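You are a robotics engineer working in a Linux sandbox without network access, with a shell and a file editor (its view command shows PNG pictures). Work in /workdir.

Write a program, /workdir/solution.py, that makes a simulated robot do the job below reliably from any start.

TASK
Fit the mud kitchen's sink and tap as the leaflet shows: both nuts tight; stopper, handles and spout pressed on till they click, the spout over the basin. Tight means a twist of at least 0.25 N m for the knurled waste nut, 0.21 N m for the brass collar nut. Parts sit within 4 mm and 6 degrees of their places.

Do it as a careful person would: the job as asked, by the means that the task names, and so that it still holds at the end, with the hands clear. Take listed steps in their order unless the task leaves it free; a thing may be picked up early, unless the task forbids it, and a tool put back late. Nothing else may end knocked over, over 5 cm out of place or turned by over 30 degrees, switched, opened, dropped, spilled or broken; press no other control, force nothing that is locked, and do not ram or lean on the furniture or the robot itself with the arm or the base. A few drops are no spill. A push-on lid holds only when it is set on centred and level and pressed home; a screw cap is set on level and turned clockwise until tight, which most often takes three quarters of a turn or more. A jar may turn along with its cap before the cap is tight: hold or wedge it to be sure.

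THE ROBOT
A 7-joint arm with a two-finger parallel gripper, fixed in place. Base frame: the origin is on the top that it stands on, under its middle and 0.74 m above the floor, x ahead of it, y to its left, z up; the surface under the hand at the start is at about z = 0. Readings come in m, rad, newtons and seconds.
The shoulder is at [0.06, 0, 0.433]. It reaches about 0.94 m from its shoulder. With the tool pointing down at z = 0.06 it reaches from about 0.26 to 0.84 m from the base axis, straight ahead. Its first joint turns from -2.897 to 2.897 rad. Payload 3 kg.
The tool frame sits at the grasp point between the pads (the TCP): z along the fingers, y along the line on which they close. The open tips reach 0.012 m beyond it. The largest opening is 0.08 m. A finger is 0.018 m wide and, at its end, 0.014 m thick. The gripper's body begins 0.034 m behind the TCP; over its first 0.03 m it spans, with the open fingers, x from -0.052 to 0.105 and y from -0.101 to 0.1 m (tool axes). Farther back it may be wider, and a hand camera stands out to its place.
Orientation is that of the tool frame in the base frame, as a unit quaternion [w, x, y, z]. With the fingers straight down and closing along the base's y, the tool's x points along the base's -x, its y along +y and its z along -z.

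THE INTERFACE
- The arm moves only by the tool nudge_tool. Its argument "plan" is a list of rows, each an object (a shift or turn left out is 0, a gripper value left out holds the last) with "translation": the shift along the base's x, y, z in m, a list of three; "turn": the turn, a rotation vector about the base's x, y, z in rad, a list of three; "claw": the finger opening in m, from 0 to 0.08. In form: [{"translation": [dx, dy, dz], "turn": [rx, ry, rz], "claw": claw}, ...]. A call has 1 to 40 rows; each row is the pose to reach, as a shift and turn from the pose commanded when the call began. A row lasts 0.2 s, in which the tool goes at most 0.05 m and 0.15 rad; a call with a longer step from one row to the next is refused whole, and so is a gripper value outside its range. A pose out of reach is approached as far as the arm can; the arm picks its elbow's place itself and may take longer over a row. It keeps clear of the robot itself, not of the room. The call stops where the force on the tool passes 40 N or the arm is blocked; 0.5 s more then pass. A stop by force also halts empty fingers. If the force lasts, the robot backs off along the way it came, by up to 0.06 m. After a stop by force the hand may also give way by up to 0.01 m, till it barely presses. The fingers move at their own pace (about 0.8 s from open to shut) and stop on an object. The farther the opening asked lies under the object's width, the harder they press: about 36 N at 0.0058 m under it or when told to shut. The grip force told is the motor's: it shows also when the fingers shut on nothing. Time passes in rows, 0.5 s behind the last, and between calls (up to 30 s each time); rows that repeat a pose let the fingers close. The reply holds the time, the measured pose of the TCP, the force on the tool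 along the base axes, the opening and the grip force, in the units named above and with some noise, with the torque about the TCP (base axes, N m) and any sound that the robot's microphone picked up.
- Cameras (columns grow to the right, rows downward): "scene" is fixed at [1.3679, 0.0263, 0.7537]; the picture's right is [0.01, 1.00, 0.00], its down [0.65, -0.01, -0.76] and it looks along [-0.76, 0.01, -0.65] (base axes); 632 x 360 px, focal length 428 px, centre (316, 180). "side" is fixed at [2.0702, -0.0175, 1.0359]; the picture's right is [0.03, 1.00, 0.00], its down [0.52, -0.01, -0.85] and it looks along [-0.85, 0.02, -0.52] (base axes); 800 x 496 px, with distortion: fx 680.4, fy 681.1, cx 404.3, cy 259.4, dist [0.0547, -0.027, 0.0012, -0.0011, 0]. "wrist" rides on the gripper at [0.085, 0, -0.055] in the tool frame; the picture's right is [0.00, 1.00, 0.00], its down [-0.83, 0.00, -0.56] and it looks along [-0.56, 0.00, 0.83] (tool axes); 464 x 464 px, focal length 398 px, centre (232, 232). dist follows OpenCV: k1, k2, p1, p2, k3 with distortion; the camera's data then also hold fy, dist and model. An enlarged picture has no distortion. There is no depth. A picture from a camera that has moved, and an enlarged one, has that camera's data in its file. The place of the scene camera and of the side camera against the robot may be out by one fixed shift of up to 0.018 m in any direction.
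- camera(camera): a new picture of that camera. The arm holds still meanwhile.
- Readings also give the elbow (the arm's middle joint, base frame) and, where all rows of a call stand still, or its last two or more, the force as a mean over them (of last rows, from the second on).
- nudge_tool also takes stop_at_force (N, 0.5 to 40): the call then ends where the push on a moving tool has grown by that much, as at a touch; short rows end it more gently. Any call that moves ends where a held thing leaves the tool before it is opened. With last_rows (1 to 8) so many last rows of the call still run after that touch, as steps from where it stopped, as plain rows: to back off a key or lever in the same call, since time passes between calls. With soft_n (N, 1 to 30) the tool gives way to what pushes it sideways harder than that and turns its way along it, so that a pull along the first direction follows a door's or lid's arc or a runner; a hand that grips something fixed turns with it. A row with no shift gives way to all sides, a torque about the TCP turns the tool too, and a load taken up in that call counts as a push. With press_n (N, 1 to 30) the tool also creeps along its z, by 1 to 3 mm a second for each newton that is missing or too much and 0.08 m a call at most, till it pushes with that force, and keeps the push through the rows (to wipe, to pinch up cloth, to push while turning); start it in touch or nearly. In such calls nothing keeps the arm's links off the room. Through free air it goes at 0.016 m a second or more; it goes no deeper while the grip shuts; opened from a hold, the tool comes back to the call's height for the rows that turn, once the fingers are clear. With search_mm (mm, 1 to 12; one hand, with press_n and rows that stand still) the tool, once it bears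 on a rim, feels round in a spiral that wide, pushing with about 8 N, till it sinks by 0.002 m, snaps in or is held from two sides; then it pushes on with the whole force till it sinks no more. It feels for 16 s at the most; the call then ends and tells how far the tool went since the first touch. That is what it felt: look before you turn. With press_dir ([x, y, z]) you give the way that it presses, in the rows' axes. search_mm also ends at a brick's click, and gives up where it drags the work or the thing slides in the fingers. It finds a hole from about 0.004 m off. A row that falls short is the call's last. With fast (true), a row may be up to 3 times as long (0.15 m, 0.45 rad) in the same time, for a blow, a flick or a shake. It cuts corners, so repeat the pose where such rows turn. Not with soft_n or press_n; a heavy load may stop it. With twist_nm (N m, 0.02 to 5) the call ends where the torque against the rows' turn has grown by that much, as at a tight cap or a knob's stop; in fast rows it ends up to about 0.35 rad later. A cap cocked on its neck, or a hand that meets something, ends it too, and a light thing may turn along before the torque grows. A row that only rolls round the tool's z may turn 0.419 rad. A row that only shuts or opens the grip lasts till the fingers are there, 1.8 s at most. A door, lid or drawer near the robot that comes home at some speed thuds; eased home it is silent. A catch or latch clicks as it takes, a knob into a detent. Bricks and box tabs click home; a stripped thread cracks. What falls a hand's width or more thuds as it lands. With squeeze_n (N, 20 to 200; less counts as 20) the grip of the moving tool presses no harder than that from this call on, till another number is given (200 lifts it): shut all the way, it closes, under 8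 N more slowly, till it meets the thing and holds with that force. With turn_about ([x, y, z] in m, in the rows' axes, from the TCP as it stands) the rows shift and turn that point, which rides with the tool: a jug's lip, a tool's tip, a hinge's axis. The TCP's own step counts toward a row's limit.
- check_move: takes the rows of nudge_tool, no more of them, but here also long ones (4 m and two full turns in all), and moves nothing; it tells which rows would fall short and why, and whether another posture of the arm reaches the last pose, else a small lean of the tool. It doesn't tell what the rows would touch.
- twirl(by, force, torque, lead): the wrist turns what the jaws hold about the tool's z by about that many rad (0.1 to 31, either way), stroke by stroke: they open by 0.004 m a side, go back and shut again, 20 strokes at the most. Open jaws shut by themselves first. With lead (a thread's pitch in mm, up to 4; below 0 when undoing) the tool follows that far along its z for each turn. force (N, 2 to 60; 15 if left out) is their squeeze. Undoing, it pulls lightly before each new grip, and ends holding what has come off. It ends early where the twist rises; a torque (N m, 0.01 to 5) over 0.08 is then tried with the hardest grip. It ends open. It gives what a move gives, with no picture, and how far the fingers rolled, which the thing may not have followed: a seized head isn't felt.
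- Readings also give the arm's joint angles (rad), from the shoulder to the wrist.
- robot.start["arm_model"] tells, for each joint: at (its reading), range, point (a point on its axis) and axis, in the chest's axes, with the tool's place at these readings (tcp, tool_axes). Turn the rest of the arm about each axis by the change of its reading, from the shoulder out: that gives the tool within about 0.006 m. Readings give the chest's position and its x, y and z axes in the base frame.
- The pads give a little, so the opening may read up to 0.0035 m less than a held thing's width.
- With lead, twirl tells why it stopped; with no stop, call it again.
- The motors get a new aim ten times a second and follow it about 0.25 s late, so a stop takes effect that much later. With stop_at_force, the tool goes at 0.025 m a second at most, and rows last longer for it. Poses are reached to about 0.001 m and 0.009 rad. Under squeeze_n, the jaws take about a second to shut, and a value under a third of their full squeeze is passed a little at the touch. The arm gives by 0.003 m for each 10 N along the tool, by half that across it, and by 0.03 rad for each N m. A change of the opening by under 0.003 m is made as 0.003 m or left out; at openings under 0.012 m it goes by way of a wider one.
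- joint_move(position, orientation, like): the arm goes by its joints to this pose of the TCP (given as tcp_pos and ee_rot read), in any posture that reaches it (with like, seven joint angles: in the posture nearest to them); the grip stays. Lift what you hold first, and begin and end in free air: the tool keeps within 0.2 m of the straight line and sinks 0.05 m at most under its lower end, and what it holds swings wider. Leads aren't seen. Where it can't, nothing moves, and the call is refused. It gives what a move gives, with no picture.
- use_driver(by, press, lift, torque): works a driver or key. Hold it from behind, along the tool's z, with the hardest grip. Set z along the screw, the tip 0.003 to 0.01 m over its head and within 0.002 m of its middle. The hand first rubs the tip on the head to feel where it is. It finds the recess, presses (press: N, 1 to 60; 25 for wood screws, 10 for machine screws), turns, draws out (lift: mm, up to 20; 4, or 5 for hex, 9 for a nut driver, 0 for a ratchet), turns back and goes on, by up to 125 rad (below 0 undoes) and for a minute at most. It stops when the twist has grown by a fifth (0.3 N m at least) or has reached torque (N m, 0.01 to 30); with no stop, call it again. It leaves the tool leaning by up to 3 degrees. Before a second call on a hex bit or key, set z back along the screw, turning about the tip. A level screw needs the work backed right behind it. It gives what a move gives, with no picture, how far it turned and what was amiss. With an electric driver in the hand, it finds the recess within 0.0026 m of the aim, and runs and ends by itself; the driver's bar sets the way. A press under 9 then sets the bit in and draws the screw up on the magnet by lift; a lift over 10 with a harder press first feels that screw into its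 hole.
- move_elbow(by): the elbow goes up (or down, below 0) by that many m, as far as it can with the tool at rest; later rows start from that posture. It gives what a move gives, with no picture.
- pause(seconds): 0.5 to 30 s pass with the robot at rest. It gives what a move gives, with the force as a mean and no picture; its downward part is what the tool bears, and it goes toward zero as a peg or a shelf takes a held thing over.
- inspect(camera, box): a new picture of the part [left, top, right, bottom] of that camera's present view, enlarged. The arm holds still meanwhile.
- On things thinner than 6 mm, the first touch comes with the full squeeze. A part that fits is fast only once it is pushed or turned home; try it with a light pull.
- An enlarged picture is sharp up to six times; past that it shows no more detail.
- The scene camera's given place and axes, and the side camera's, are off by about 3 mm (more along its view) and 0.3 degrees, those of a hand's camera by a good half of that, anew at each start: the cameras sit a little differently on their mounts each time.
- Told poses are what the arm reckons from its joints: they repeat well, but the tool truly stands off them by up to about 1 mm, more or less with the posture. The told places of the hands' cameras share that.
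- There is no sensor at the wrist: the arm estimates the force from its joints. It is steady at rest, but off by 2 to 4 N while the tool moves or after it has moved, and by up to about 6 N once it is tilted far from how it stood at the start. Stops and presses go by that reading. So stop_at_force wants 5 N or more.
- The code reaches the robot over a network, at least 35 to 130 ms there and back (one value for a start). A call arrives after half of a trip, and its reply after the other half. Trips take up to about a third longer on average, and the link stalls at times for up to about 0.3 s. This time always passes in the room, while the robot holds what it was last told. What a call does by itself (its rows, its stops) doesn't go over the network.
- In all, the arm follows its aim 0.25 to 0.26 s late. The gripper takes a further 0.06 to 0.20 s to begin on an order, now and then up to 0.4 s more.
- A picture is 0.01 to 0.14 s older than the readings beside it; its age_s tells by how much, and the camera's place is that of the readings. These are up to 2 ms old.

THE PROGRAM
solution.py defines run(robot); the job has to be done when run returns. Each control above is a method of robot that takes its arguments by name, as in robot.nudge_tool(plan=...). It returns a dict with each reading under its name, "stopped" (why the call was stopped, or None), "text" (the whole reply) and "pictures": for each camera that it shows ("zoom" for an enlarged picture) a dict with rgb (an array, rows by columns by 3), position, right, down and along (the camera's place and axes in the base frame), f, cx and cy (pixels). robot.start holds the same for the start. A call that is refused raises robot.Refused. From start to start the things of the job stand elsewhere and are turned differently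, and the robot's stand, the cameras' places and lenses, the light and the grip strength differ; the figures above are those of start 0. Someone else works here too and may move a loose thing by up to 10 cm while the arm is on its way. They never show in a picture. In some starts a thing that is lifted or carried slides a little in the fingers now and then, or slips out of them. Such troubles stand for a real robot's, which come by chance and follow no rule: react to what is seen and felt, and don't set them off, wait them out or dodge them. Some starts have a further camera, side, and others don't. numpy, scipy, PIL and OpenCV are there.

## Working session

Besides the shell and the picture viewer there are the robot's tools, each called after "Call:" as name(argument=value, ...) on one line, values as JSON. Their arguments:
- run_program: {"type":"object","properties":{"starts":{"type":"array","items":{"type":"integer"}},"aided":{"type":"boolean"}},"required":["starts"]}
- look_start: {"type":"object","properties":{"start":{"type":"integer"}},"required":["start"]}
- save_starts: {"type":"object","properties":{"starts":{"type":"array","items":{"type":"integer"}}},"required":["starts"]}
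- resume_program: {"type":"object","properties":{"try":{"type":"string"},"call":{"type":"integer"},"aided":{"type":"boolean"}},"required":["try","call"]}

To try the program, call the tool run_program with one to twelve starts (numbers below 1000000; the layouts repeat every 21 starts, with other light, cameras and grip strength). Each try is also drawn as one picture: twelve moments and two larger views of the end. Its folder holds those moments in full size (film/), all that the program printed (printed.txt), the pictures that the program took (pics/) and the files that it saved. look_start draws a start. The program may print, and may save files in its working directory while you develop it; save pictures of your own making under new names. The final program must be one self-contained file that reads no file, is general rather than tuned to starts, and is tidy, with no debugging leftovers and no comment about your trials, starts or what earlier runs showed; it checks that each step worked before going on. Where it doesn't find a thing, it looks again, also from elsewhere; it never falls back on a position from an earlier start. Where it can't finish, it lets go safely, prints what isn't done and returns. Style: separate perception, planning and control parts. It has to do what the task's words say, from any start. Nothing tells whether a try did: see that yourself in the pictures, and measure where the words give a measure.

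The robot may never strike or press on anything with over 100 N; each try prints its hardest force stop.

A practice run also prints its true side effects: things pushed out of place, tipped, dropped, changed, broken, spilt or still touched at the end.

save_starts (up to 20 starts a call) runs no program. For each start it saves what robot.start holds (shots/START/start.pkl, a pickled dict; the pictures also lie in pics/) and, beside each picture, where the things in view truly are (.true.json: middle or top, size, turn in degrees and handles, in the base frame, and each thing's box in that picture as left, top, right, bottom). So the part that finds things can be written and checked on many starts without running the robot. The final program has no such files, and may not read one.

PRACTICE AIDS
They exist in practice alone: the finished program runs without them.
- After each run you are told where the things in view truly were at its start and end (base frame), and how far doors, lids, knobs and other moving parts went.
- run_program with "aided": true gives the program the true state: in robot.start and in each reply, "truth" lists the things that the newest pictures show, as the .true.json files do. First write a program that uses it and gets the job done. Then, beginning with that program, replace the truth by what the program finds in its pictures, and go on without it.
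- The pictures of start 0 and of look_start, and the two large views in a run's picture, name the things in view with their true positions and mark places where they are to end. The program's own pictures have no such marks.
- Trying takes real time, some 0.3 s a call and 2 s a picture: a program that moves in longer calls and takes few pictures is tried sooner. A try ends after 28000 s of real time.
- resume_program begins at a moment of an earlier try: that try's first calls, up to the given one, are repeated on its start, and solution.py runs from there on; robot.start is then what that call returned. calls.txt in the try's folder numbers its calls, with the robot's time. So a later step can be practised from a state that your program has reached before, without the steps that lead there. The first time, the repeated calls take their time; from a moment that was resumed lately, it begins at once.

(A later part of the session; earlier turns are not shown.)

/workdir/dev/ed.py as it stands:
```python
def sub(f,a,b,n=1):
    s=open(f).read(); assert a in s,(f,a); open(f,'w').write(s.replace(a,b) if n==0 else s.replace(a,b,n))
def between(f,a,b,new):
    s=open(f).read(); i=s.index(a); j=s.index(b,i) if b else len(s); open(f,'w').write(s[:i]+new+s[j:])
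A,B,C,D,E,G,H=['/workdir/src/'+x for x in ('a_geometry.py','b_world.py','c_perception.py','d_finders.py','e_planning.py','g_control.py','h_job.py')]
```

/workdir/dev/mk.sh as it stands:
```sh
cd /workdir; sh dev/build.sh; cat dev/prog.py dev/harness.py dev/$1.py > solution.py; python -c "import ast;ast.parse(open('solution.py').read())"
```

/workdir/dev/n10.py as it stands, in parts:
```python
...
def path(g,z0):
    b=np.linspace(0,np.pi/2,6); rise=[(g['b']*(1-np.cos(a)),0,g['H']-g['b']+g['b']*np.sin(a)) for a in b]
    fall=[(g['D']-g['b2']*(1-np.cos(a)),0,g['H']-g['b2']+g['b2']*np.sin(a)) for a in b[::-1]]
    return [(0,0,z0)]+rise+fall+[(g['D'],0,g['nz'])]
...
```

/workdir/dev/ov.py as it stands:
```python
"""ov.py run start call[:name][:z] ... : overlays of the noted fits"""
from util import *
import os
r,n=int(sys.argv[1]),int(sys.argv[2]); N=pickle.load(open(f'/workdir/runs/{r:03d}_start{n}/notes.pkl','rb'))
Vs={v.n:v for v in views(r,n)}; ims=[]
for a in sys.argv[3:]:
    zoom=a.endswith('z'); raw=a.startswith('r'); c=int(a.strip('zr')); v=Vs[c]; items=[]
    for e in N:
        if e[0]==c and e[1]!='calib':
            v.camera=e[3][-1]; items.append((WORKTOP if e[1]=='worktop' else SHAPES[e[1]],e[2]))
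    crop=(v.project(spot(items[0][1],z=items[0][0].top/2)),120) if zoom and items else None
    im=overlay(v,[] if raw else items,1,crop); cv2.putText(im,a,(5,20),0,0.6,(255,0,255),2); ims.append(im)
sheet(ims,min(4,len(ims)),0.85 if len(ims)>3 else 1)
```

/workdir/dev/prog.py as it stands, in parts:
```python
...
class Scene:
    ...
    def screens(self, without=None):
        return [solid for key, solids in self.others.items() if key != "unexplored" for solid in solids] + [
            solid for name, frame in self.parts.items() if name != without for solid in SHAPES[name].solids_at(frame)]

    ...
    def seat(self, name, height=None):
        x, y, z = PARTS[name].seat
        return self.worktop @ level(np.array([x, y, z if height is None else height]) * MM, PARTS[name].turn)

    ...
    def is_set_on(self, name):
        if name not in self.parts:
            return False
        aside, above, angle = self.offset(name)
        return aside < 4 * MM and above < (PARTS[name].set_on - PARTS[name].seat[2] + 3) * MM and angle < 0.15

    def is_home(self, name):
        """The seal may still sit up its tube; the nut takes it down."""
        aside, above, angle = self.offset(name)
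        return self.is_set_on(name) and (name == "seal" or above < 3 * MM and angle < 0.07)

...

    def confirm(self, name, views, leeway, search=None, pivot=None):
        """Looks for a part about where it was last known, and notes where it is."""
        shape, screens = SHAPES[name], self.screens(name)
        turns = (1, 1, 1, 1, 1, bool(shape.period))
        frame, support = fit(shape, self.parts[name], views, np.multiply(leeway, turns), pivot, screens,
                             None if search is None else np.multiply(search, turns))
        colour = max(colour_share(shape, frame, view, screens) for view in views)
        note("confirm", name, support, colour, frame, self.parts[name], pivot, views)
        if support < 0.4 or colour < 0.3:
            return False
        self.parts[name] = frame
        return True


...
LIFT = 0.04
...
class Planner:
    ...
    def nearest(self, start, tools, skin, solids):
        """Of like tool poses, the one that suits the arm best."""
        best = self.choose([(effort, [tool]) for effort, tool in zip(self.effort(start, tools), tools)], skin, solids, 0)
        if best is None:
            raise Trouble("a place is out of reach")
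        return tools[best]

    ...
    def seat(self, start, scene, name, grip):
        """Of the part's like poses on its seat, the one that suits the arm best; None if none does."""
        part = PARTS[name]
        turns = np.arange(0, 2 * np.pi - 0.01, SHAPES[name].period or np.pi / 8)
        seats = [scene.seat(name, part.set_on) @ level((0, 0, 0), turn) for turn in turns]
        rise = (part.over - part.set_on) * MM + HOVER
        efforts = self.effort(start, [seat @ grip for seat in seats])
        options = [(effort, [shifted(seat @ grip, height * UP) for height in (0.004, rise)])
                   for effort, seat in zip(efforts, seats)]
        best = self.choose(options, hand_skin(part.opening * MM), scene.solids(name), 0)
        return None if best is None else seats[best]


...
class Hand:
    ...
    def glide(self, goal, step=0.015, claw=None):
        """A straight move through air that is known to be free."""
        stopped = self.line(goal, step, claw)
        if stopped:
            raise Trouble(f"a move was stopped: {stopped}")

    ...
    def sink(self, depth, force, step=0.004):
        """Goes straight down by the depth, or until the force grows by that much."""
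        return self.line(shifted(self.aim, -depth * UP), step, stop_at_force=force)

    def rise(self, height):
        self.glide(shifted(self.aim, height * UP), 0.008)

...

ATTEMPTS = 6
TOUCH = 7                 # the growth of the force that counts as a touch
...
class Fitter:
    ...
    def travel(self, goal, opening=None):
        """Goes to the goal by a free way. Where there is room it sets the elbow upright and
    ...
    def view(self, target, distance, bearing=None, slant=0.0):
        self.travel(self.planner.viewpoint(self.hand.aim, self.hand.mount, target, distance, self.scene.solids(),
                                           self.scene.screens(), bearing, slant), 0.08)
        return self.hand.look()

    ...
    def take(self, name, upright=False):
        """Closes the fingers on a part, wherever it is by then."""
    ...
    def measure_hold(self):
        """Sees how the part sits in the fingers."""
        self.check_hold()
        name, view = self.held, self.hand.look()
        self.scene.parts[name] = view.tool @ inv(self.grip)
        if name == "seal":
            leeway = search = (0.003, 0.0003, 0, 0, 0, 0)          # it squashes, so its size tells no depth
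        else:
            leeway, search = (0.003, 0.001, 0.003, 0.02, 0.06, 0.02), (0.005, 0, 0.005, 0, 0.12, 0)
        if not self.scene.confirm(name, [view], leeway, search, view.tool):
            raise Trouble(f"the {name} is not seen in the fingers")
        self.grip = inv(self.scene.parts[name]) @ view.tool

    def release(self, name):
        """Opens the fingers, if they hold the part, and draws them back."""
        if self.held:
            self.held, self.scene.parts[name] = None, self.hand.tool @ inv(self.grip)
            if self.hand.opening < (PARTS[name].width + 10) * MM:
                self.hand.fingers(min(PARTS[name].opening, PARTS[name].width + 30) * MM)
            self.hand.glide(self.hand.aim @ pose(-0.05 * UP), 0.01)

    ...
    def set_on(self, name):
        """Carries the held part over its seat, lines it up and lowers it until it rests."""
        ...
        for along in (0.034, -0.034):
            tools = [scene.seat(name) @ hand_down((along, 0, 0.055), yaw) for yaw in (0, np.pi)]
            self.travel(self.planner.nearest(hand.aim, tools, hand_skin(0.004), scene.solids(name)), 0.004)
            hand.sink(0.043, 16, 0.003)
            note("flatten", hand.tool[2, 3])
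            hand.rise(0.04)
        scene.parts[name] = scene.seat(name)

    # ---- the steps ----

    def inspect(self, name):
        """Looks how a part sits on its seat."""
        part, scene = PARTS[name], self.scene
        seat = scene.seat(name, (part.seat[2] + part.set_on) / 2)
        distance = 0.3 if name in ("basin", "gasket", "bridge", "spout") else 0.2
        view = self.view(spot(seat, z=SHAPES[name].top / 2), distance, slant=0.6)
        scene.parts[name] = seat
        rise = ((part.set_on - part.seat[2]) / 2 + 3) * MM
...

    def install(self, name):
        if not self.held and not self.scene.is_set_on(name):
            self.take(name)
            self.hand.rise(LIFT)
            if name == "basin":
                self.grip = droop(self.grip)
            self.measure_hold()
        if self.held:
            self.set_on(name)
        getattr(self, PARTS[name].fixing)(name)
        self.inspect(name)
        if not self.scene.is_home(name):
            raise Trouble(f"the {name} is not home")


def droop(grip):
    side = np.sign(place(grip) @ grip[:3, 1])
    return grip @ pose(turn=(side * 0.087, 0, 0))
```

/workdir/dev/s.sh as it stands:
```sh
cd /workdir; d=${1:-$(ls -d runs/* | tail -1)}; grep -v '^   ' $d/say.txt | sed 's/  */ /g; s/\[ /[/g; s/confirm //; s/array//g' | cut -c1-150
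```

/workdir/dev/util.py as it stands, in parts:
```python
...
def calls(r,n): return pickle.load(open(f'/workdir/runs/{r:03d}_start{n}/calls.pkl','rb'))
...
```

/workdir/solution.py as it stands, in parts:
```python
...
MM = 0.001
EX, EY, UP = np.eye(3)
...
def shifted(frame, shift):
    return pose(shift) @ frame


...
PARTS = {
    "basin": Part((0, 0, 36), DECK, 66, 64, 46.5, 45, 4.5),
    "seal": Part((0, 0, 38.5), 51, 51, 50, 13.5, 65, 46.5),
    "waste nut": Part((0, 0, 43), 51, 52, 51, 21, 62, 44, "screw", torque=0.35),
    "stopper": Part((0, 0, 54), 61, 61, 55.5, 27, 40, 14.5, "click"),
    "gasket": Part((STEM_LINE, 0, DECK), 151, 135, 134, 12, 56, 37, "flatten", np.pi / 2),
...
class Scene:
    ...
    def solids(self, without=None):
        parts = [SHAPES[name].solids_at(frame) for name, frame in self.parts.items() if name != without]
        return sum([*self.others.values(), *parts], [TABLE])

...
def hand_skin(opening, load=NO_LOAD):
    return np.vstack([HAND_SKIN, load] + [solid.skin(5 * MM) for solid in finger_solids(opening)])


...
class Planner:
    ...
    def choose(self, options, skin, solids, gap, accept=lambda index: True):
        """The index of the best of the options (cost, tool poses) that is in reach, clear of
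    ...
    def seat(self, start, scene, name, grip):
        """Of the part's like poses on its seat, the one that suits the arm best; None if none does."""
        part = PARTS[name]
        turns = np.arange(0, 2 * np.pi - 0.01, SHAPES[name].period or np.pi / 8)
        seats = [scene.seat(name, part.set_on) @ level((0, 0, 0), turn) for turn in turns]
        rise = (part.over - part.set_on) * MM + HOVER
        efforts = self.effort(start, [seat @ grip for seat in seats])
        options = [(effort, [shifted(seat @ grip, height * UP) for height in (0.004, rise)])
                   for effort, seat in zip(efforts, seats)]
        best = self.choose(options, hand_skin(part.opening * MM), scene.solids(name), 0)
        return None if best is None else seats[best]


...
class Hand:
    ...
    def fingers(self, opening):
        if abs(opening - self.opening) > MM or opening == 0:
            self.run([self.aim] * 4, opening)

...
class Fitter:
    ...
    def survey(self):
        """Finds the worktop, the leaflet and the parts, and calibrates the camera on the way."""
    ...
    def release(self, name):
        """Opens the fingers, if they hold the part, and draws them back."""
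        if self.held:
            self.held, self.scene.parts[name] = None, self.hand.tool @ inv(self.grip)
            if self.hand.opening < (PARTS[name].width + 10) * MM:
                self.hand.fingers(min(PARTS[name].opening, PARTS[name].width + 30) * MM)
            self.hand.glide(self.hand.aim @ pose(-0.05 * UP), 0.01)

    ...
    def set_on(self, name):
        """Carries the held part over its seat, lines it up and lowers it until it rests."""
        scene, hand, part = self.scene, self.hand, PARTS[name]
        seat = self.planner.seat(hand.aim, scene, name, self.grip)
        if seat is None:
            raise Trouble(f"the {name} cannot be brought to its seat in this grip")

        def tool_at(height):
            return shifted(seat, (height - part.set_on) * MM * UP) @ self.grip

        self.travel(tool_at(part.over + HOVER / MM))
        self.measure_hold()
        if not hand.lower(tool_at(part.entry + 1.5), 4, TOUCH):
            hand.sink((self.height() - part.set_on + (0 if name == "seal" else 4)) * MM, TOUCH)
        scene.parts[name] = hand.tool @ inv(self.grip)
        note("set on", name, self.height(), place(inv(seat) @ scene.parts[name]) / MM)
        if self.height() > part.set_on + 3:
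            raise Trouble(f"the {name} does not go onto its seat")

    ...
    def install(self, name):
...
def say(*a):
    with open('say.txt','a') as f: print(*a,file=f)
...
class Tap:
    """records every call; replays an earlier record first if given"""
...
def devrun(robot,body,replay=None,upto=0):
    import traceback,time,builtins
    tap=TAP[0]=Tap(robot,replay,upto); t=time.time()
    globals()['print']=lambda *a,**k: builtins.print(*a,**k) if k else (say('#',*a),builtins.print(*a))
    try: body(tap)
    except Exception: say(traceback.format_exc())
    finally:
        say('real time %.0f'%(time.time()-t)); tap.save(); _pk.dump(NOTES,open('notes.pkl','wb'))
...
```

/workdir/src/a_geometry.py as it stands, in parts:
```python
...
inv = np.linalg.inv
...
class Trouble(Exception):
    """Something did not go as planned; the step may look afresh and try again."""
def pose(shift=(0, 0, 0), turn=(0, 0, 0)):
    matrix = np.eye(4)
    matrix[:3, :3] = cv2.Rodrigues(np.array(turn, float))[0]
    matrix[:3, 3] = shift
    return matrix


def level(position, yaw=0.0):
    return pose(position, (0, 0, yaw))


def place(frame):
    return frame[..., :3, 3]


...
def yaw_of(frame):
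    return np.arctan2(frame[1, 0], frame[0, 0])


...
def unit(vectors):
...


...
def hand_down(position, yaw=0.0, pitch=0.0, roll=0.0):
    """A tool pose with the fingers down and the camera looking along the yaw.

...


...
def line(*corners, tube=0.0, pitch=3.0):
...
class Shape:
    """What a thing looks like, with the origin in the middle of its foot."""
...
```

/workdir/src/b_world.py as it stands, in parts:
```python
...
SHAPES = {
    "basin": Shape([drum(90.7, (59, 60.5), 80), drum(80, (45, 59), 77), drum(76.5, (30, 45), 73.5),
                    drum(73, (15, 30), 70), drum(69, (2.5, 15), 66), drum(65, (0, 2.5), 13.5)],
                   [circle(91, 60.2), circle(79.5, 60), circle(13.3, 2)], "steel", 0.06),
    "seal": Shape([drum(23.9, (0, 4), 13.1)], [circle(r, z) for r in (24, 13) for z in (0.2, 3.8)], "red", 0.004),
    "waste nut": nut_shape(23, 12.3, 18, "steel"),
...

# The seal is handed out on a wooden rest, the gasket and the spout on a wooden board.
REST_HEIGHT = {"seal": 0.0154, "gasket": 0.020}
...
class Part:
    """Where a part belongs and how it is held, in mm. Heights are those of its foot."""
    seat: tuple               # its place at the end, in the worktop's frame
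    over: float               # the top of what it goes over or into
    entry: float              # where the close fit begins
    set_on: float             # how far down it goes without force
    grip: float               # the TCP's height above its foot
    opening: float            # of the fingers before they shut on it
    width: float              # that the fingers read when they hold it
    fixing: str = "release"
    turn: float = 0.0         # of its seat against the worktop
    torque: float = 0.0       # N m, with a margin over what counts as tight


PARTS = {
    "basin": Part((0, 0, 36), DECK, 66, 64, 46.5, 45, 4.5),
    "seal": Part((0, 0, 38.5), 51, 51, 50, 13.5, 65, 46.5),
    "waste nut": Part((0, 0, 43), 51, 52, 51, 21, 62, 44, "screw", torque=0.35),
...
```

```bash
cd /workdir; tail -22 runs/032_start6/say.txt | cut -c1-170; tail -18 runs/032_start0/say.txt | cut -c1-170 | head -9
```

```text
* 37 confirm basin sup 0.84 col 0.98 [ 473.  -654.8    0. ] d [ 0.2 -1.3  0. ] r [0. 0. 0.]
   38 nudge 3  t71 [ 386.8 -655.3   85.5] F [0.8, 0.9, 1.5] w 0.0451 q3 -0.04 q5 0.43
   39 nudge 8 {'stop_at_force': 10} t73 [ 396.7 -655.9   47.1] F [1.5, 1.4, 0.4] w 0.0451 q3 -0.04 q5 0.43
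* 41 confirm basin sup 0.71 col 0.92 [ 473.1 -655.1    0. ] d [ 0.1 -0.3  0. ] r [0. 0. 0.]
   42 nudge 4  t76 [ 396.9 -656.8   48.8] F [2.1, 2.0, 3.5] w 0.0052 q3 -0.02 q5 0.44
   43 nudge 5  t78 [ 396.  -655.1   86.4] F [1.4, 1.5, -0.6] w 0.0044 q3 -0.05 q5 0.43
* 45 confirm basin sup 0.74 col 0.95 [ 465.6 -659.6   34.1] d [-5.5 -0.4 -4. ] r [-0.011  0.005  0.   ]
Traceback (most recent call last):
  File "solution.py", line 1440, in devrun
    try: body(tap)
         ~~~~^^^^^
  File "solution.py", line 1447, in body
    say('=====',name); f.install(name)
                       ~~~~~~~~~^^^^^^
  File "solution.py", line 1382, in install
    self.set_on(name)
    ~~~~~~~~~~~^^^^^^
  File "solution.py", line 1285, in set_on
    raise Trouble(f"the {name} cannot be brought to its seat in this grip")
<run_path>.Trouble: the basin cannot be brought to its seat in this grip

real time 58
   38 nudge 4  t71 [ 729.6 -194.8   48.5] F [0.4, 1.7, 4.7] w 0.0058 q3 0.13 q5 0.27
   39 nudge 5  t73 [ 728.  -195.2   86.1] F [0.5, 0.7, -1.7] w 0.0051 q3 0.11 q5 0.27
* 41 confirm basin sup 0.84 col 0.76 [ 778.5 -147.4   33.3] d [-3.2 -0.1 -3.3] r [-0.016 -0.012  0.   ]
Traceback (most recent call last):
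  File "solution.py", line 1440, in devrun
    try: body(tap)
         ~~~~^^^^^
  File "solution.py", line 1447, in body
    say('=====',name); f.install(name)
```

```bash
cd /workdir/dev; python - <<'E'
from ed import *
sub(B,'DECK, 66, 64, 46.5, 45, 4.5','DECK, 70, 68, 46.5, 45, 4.5')
sub(H,'(0 if name == "seal" else 4)','(0 if name == "seal" else 7)')
sub(H,'''            if self.hand.opening < (PARTS[name].width + 10) * MM:
                self.hand.fingers(min(PARTS[name].opening, PARTS[name].width + 30) * MM)
''','''            opening = min(PARTS[name].opening, PARTS[name].width + 30) * MM
            if self.hand.opening < opening:
                sag = (opening - self.hand.opening) / 2 * abs(self.hand.aim[2, 1])
                self.hand.run([shifted(self.hand.aim, sag * UP)] * 4, opening)
''')
sub(E,"best = self.choose(options, hand_skin(part.opening * MM), scene.solids(name), 0)","opening = part.width if name == \"basin\" else part.opening\n        best = self.choose(options, hand_skin(opening * MM), scene.solids(name), 0)")
E
cat > r1.py <<'E'
def body(tap):
    f=Fitter(tap); f.survey()
    for name in PARTS:
        say('=====',name); f.install(name)
def run(robot): devrun(robot,body)
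E
cat > rp.py <<'E'
"""offline replay: rp.py run start [upto] ; runs the present code against a record"""
import sys,os; os.chdir('/workdir/dev'); 
if os.path.exists('say.txt'): os.remove('say.txt')
exec(open('/workdir/solution.py').read())
class R:
    Refused=RuntimeError; start=None
    def __getattr__(s,n):
        def f(**k): say('LIVE',n,{a:b for a,b in k.items() if a!='plan'},k.get('plan',[0])[-1]); raise SystemExit
        return f
Tap.save=lambda s:None
try: devrun(R(),body,f'/workdir/runs/{int(sys.argv[1]):03d}_start{sys.argv[2]}/calls.pkl',int(sys.argv[3]) if len(sys.argv)>3 else 10**6)
except SystemExit: pass
E
sh mk.sh r1; python rp.py 32 6; tail -3 say.txt | cut -c1-200;  python rp.py 32 0; tail -3 say.txt | cut -c1-200
```

```text
* 45 confirm basin sup 0.74 col 0.95 [ 465.6 -659.6   34.1] d [-5.5 -0.4 -4. ] r [-0.011  0.005  0.   ]
LIVE nudge_tool {} {'translation': [-0.018459617830062613, 0.2553339513339012, 0.10000000023793665], 'turn': [0.030433481702361116, -0.09015099942646644, 0.7853786643151038]}
real time 14
* 41 confirm basin sup 0.84 col 0.76 [ 778.5 -147.4   33.3] d [-3.2 -0.1 -3.3] r [-0.016 -0.012  0.   ]
LIVE nudge_tool {} {'translation': [-0.17379657993743303, 0.18039329840132812, 0.10000000059482586], 'turn': [0.08325349990881986, -0.02789660900410762, 0.7965175137145349]}
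real time 14
```

Call:
run_program(starts=[6,0])

```text
start 6: the program ran to its end; ended at 98 s after 60 calls; force stops 0; side effects: none; picture: runs/033_start6/film.png
truly, at the start (base frame, m): small steel basin middle [0.474, -0.654, 0.031], turned 86.0 degrees; red waste seal middle [0.289, -0.59, 0.018], turned 98.0 degrees; black tap gasket middle [0.292, -0.055, 0.023], turned 82.0 degrees; chrome tap bridge middle [0.396, 0.01, 0.01], turned 95.0 degrees; knurled waste nut middle [0.259, -0.696, 0.009], turned 88.0 degrees; black sink stopper middle [0.333, -0.673, 0.015], turned 124.0 degrees; brass collar nut middle [0.517, -0.129, 0.007], turned 101.0 degrees; red tap handle middle [0.483, -0.052, 0.013], turned 47.0 degrees; blue tap handle middle [0.524, 0.028, 0.013], turned 120.0 degrees; swan neck spout middle [0.252, 0.01, 0.069], turned -8.0 degrees; leaflet middle [0.065, -0.417, 0.133], turned 100.0 degrees; ribbed seal rest middle [0.289, -0.59, 0.008], turned 98.0 degrees
truly, at the end (base frame, m): small steel basin middle [0.426, -0.354, 0.083], turned 128.0 degrees; red waste seal middle [0.289, -0.59, 0.018], turned 98.0 degrees; black tap gasket middle [0.292, -0.055, 0.023], turned 82.0 degrees; chrome tap bridge middle [0.396, 0.01, 0.01], turned 95.0 degrees; knurled waste nut middle [0.259, -0.696, 0.009], turned 88.0 degrees; black sink stopper middle [0.333, -0.673, 0.015], turned 124.0 degrees; brass collar nut middle [0.517, -0.129, 0.007], turned 101.0 degrees; red tap handle middle [0.483, -0.052, 0.013], turned 47.0 degrees; blue tap handle middle [0.524, 0.028, 0.013], turned 120.0 degrees; swan neck spout middle [0.252, 0.01, 0.069], turned -8.0 degrees; leaflet middle [0.065, -0.417, 0.133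], turned 100.0 degrees; ribbed seal rest middle [0.289, -0.59, 0.008], turned 98.0 degrees; tap parts board middle [0.274, -0.032, 0.015], turned 82.0 degrees

start 0: the program ran to its end; ended at 115 s after 68 calls; force stops 0; side effects: none; picture: runs/033_start0/film.png
truly, at the start (base frame, m): small steel basin middle [0.781, -0.14, 0.031], turned 110.0 degrees; red waste seal middle [0.585, -0.215, 0.018], turned 102.0 degrees; black tap gasket middle [0.225, 0.234, 0.023], turned 144.0 degrees; chrome tap bridge middle [0.345, 0.259, 0.01], turned 130.0 degrees; knurled waste nut middle [0.656, -0.338, 0.009], turned 125.0 degrees; black sink stopper middle [0.641, -0.425, 0.015], turned 119.0 degrees; brass collar nut middle [0.462, 0.253, 0.007], turned 104.0 degrees; red tap handle middle [0.438, 0.324, 0.013], turned 130.0 degrees; blue tap handle middle [0.285, 0.379, 0.013], turned 152.0 degrees; swan neck spout middle [0.149, 0.23, 0.069], turned 54.0 degrees; tap parts board middle [0.197, 0.229, 0.015], turned 144.0 degrees
truly, at the end (base frame, m): small steel basin middle [0.554, 0.06, 0.067], turned 154.0 degrees; red waste seal middle [0.585, -0.215, 0.018], turned 102.0 degrees; black tap gasket middle [0.225, 0.234, 0.023], turned 144.0 degrees; chrome tap bridge middle [0.345, 0.259, 0.01], turned 130.0 degrees; knurled waste nut middle [0.656, -0.338, 0.009], turned 125.0 degrees; black sink stopper middle [0.641, -0.425, 0.015], turned 119.0 degrees; brass collar nut middle [0.462, 0.253, 0.007], turned 104.0 degrees; red tap handle middle [0.438, 0.324, 0.013], turned 130.0 degrees; blue tap handle middle [0.285, 0.379, 0.013], turned 152.0 degrees; swan neck spout middle [0.149, 0.23, 0.069], turned 54.0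 degrees; ribbed seal rest middle [0.585, -0.215, 0.008], turned 102.0 degrees; leaflet middle [0.343, -0.255, 0.133], turned 146.0 degrees
```

```bash
cd /workdir; grep -v "^  File\|^    [a-z~^]" runs/033_start6/say.txt | tail -20 | cut -c1-150; sh dev/s.sh runs/033_start0 | tail -19 | grep -v "^ "; cd dev; python ov.py 33 6 45 49 60 r60
```

```text
   47 nudge 17  t83 [ 375.6 -400.8  187. ] F [1.4, -0.5, -1.6] w 0.0044 q3 0.12 q5 0.52
   48 nudge 2  t84 [ 376.7 -400.8  158.5] F [0.8, 1.1, -0.4] w 0.0044 q3 0.12 q5 0.54
* 50 confirm basin sup 0.70 col 0.95 [ 434.4 -350.2  109.1] d [-0.3  0.2  0.5] r [-0.005  0.005 -0.   ]
   51 nudge 3 {'stop_at_force': 7} t87 [ 375.8 -399.8  148.9] F [1.2, 0.6, 0.4] w 0.0044 q3 0.13 q5 0.54
   52 nudge 3 {'stop_at_force': 7} t88 [ 376.4 -400.4  140.3] F [1.7, 1.7, -0.2] w 0.0044 q3 0.15 q5 0.53
   53 nudge 3 {'stop_at_force': 7} t89 [ 375.9 -400.3  131.5] F [0.6, 0.3, -0.1] w 0.0044 q3 0.15 q5 0.54
   54 nudge 3 {'stop_at_force': 7} t90 [ 375.8 -400.3  121.9] F [1.1, 0.7, 0.4] w 0.0044 q3 0.15 q5 0.55
   55 nudge 3 {'stop_at_force': 7} t91 [ 376.1 -400.4  111.6] F [0.4, 0.3, 0.3] w 0.0044 q3 0.16 q5 0.55
* 55 set on basin 60.876 [ 0.046 -0.13  -7.124]
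   56 nudge 4  t93 [ 375.7 -400.2  117.2] F [0.4, 1.2, 0.0] w 0.0348 q3 0.16 q5 0.55
   57 nudge 6  t94 [ 363.8 -412.   163.9] F [0.4, 0.5, 0.4] w 0.0344 q3 0.12 q5 0.51
   58 nudge 9  t97 [ 352.9 -350.8  271.1] F [1.6, 1.4, 0.1] w 0.0795 q3 0.10 q5 0.01
* 60 confirm basin sup 0.80 col 1.00 [ 425.4 -355.5   52.1] d [-8.1 -5.5 -0.5] r [-0.034  0.038  0.   ]
* 60 inspect basin [0.01  0.015 0.051]
Traceback (most recent call last):
<run_path>.Trouble: the basin is not home

real time 70
* 33 basin sup 0.86 col 0.95 [782.1 -140.6 0. ] d [0.3 -0.2 0. ] r [0. 0. 0.]
* 37 basin sup 0.70 col 0.87 [782. -140.5 0. ] d [-0.1 0.1 0. ] r [0. 0. 0.]
* 41 basin sup 0.73 col 0.87 [780.2 -148. 26.4] d [-5.7 -1. 3.2] r [-0.002 -0.043 0. ]
* 46 basin sup 0.84 col 0.91 [554.3 58.9 109.5] d [0.3 -0.3 -0.6] r [-0.011 0.004 0. ]
* 51 set on basin 61.3327 [-0.276 0.402 -6.667]
* 56 basin sup 0.88 col 1.00 [553.9 59.8 35.7] d [-0.3 0.9 -16.3] r [0.003 -0.007 -0. ]
* 56 inspect basin [0.001 -0. 0.008]
===== seal
* 60 seal sup 0.83 col 0.96 [585.9 -215. 15.4] d [0.6 1.4 0. ] r [0. 0. 0.]
* 64 seal sup 0.76 col 0.95 [585.8 -215.2 15.4] d [-0.1 -0.2 0. ] r [0. 0. 0.]
* 68 seal sup 0.21 col 0.07 [586.7 -214.1 55.7] d [-1.4 -0.3 -0. ] r [0. 0. 0.]
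Traceback (most recent call last):
<run_path>.Trouble: the seal is not seen in the fingers

real time 82Traceback (most recent call last):
  File "/workdir/dev/ov.py", line 7, in <module>
    zoom=a.endswith('z'); raw=a.startswith('r'); c=int(a.strip('zr')); v=Vs[c]; items=[]
                                                                         ~~^^^
KeyError: 45
```

View /workdir/v.png

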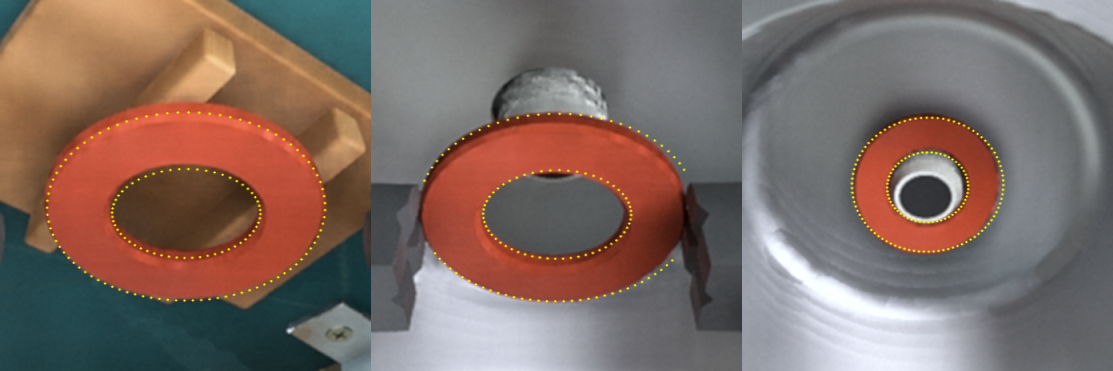

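```bash
cd /workdir/dev; python ov.py 33 6 50 60 r60; cp ../v.png /tmp/a.png; python ov.py 33 0 60 64 r68; python -c "
import cv2,numpy as np
cv2.imwrite('/workdir/v.png',cv2.resize(np.vstack([cv2.imread('/tmp/a.png'),cv2.imread('/workdir/v.png')]),None,fx=.85,fy=.85))"; grep -A8 "^\* 64" ../runs/033_start0/say.txt | cut -c1-150 | head -5
```

```text
* 64 confirm seal sup 0.76 col 0.95 [ 585.8 -215.2   15.4] d [-0.1 -0.2  0. ] r [0. 0. 0.]
   65 nudge 4  t113 [ 585.6 -215.2   28.6] F [-0.5, -0.1, 2.1] w 0.0461 q3 -0.07 q5 0.19
   66 nudge 6  t114 [ 585.7 -215.2   69.2] F [1.6, -0.2, -0.9] w 0.0461 q3 -0.09 q5 0.17
* 68 confirm seal sup 0.21 col 0.07 [ 586.7 -214.1   55.7] d [-1.4 -0.3 -0. ] r [0. 0. 0.]
Traceback (most recent call last):
```

View /workdir/v.png

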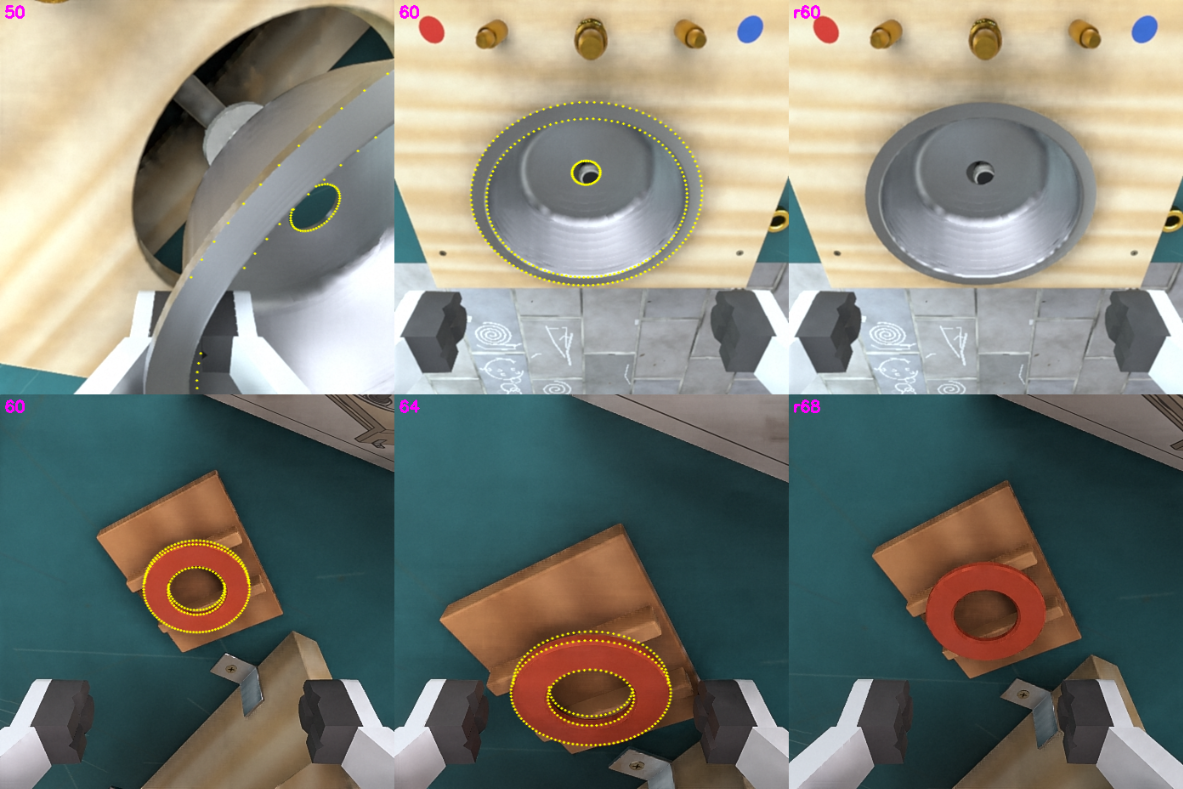

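```bash
cd /workdir/dev; python - <<'E'
from ed import *
sub(B,'51, 51, 50, 13.5, 65, 46.5','51, 51, 50, 13.3, 65, 44.5')
sub(B,'DECK, 70, 68, 46.5, 45, 4.5)','DECK, 60, 58, 46.5, 45, 4.5, "centre", cant=0.1)')
sub(B,'''what counts as tight
''','''what counts as tight
    cant: float = 0.0         # it goes in tipped away from the fingers by this angle
''')
sub(B,'''# The seal is handed out''','''# Between the fingers, which close along its y, the seal is oval.
SQUEEZED_SEAL = Shape(SHAPES["seal"].solids, [rows * (1, 0.93, 1, 1, 1, 1, 1) for rows in SHAPES["seal"].edges],
                      "red", 0.004)

# The seal is handed out''')
sub(E,'''        seats = [scene.seat(name, part.set_on) @ level((0, 0, 0), turn) for turn in turns]''','''        cant = pose(turn=part.cant * unit(np.cross(place(grip), UP)))
        seats = [scene.seat(name, part.set_on) @ level((0, 0, 0), turn) @ cant for turn in turns]''')
sub(D,'''    def confirm(self, name, views, leeway, search=None, pivot=None):''','''    def confirm(self, name, views, leeway, search=None, pivot=None, shape=None):''')
sub(D,'''shape, screens = SHAPES[name], self.screens(name)''','''shape, screens = shape or SHAPES[name], self.screens(name)''')
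between(H,'''        self.scene.parts[name] = view.tool @ inv(self.grip)
        if name == "seal":''','''        self.grip = inv(self.scene.parts[name]) @ view.tool''','''        frame = self.scene.parts[name] = view.tool @ inv(self.grip)
        if name == "seal":
            self.scene.parts[name] = frame @ level((0, 0, 0), yaw_of(self.grip))
            seen = self.scene.confirm(name, [view], (0.004, 0.0003, 0, 0, 0, 0), None, view.tool, SQUEEZED_SEAL)
        else:
            seen = self.scene.confirm(name, [view], (0.003, 0.001, 0.003, 0.02, 0.06, 0.02),
                                      (0.005, 0, 0.005, 0, 0.12, 0), view.tool)
        if not seen:
            raise Trouble(f"the {name} is not seen in the fingers")
''')
sub(H,'''            self.hand.glide(self.hand.aim @ pose(-0.05 * UP), 0.01)''','''            self.hand.glide(shifted(self.hand.aim, 0.05 * UP) if name == "basin" else self.hand.aim @ pose(-0.05 * UP),
                            0.01)''')
sub(H,'''    # ---- the steps ----
''','''    def centre(self, name):
        """Lets the basin drop in. If it lies on top of the drain, pushes it over from inside."""
        scene, hand = self.scene, self.hand
        if self.held:
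            return self.release(name)
        way = place(scene.seat(name)) - place(scene.parts[name])
        frame = level(place(scene.worktop), np.arctan2(way[1], way[0]))
        tools = [frame @ hand_down((0.045, 0, 0.135), yaw) for yaw in (0, np.pi)]
        above = self.planner.nearest(hand.aim, tools, hand_skin(0.004), scene.solids())
        self.travel(above, 0.004)
        hand.sink(0.021, TOUCH)
        hand.line(shifted(hand.aim, 0.024 * frame[:3, 0]), 0.002, stop_at_force=12)
        hand.glide(above, 0.006)

    # ---- the steps ----
''')
sub(D,'''        return aside < 4 * MM and above < (PARTS[name].set_on - PARTS[name].seat[2] + 3) * MM and angle < 0.15''','''        low = above < (PARTS[name].set_on - PARTS[name].seat[2] + 3) * MM
        return low and (aside < 0.02 if name == "basin" else aside < 4 * MM and angle < 0.15)''')
sub(D,'''(name == "seal" or above < 3 * MM and angle < 0.07)''','''aside < 4 * MM and (name == "seal" or above < 3 * MM and angle < 0.07)''')
between(H,'    def install(','def droop','''    def attempt(self, name):
        if not self.held and not self.scene.is_set_on(name):
            self.take(name)
            self.hand.rise(LIFT)
            if name == "basin":
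                self.grip = droop(self.grip)
            self.measure_hold()
        if self.held:
            self.set_on(name)
        getattr(self, PARTS[name].fixing)(name)
        self.inspect(name)
        if not self.scene.is_home(name):
            raise Trouble(f"the {name} is not home")

    def install(self, name):
        for _ in range(ATTEMPTS):
            try:
                return self.attempt(name)
            except Trouble as trouble:
                print(f"{trouble}; trying again")
                self.recover(name)
        raise Trouble(f"the {name} could not be fitted")

    def recover(self, name):
        self.hand.line(shifted(self.hand.tool, 0.03 * UP), 0.005, stop_at_force=20)
        if self.held:
            try:
                self.measure_hold()
            except Trouble:
                self.held = None
                self.hand.fingers(PARTS[name].opening * MM)
                self.scene.parts.pop(name, None)


''')
sub(H,"ATTEMPTS = 6","ATTEMPTS = 3")
E
sh mk.sh r1
```

```text
(no output)
```

Call:
run_program(starts=[6,0])

```text
start 6: the program ran to its end; ended at 303 s after 152 calls; force stops 0; side effects: sk plug is still touched; picture: runs/034_start6/film.png
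truly, at the start (base frame, m): small steel basin middle [0.474, -0.654, 0.031], turned 86.0 degrees; red waste seal middle [0.289, -0.59, 0.018], turned 98.0 degrees; black tap gasket middle [0.292, -0.055, 0.023], turned 82.0 degrees; chrome tap bridge middle [0.396, 0.01, 0.01], turned 95.0 degrees; knurled waste nut middle [0.259, -0.696, 0.009], turned 88.0 degrees; black sink stopper middle [0.333, -0.673, 0.015], turned 124.0 degrees; brass collar nut middle [0.517, -0.129, 0.007], turned 101.0 degrees; red tap handle middle [0.483, -0.052, 0.013], turned 47.0 degrees; blue tap handle middle [0.524, 0.028, 0.013], turned 120.0 degrees; swan neck spout middle [0.252, 0.01, 0.069], turned -8.0 degrees; leaflet middle [0.065, -0.417, 0.133], turned 100.0 degrees; ribbed seal rest middle [0.289, -0.59, 0.008], turned 98.0 degrees
truly, at the end (base frame, m): small steel basin middle [0.435, -0.349, 0.067], turned 129.0 degrees; red waste seal middle [0.434, -0.35, 0.041], turned 79.0 degrees; black tap gasket middle [0.292, -0.055, 0.023], turned 82.0 degrees; chrome tap bridge middle [0.396, 0.01, 0.01], turned 95.0 degrees; knurled waste nut middle [0.434, -0.35, 0.052], turned 46.0 degrees; black sink stopper middle [0.435, -0.352, 0.135], turned 173.0 degrees; brass collar nut middle [0.517, -0.129, 0.007], turned 101.0 degrees; red tap handle middle [0.483, -0.052, 0.013], turned 47.0 degrees; blue tap handle middle [0.524, 0.028, 0.013], turned 120.0 degrees; swan neck spout middle [0.252, 0.01, 0.069], turned -8.0 degrees; ribbed seal rest middle [0.289, -0.591, 0.008], turned 98.0 degrees; leaflet middle [0.065, -0.417, 0.133], turned 100.0 degrees; tap parts board middle [0.274, -0.032, 0.015], turned 82.0 degrees
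the stopper does not go onto its seat; trying again
the stopper does not go onto its seat; trying again
the stopper cannot be brought to its seat in this grip; trying again

start 0: the program ran to its end; ended at 385 s after 179 calls; force stops 2, the hardest at 88 N; side effects: none; picture: runs/034_start0/film.png
truly, at the start (base frame, m): small steel basin middle [0.781, -0.14, 0.031], turned 110.0 degrees; red waste seal middle [0.585, -0.215, 0.018], turned 102.0 degrees; black tap gasket middle [0.225, 0.234, 0.023], turned 144.0 degrees; chrome tap bridge middle [0.345, 0.259, 0.01], turned 130.0 degrees; knurled waste nut middle [0.656, -0.338, 0.009], turned 125.0 degrees; black sink stopper middle [0.641, -0.425, 0.015], turned 119.0 degrees; brass collar nut middle [0.462, 0.253, 0.007], turned 104.0 degrees; red tap handle middle [0.438, 0.324, 0.013], turned 130.0 degrees; blue tap handle middle [0.285, 0.379, 0.013], turned 152.0 degrees; swan neck spout middle [0.149, 0.23, 0.069], turned 54.0 degrees; tap parts board middle [0.197, 0.229, 0.015], turned 144.0 degrees
truly, at the end (base frame, m): small steel basin middle [0.553, 0.059, 0.067], turned 153.0 degrees; red waste seal middle [0.554, 0.059, 0.041], turned 71.0 degrees; black tap gasket middle [0.225, 0.234, 0.023], turned 144.0 degrees; chrome tap bridge middle [0.345, 0.259, 0.01], turned 130.0 degrees; knurled waste nut middle [0.554, 0.059, 0.052], turned 106.0 degrees; black sink stopper middle [0.554, 0.059, 0.069], turned -164.0 degrees; brass collar nut middle [0.462, 0.253, 0.007], turned 104.0 degrees; red tap handle middle [0.438, 0.324, 0.013], turned 130.0 degrees; blue tap handle middle [0.285, 0.379, 0.013], turned 152.0 degrees; swan neck spout middle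 [0.149, 0.23, 0.069], turned 54.0 degrees; ribbed seal rest middle [0.585, -0.215, 0.008], turned 102.0 degrees; leaflet middle [0.343, -0.255, 0.133], turned 146.0 degrees; tap parts board middle [0.197, 0.229, 0.015], turned 144.0 degrees
the stopper has not clicked; trying again
the stopper has not clicked; trying again
the stopper has not clicked; trying again
```

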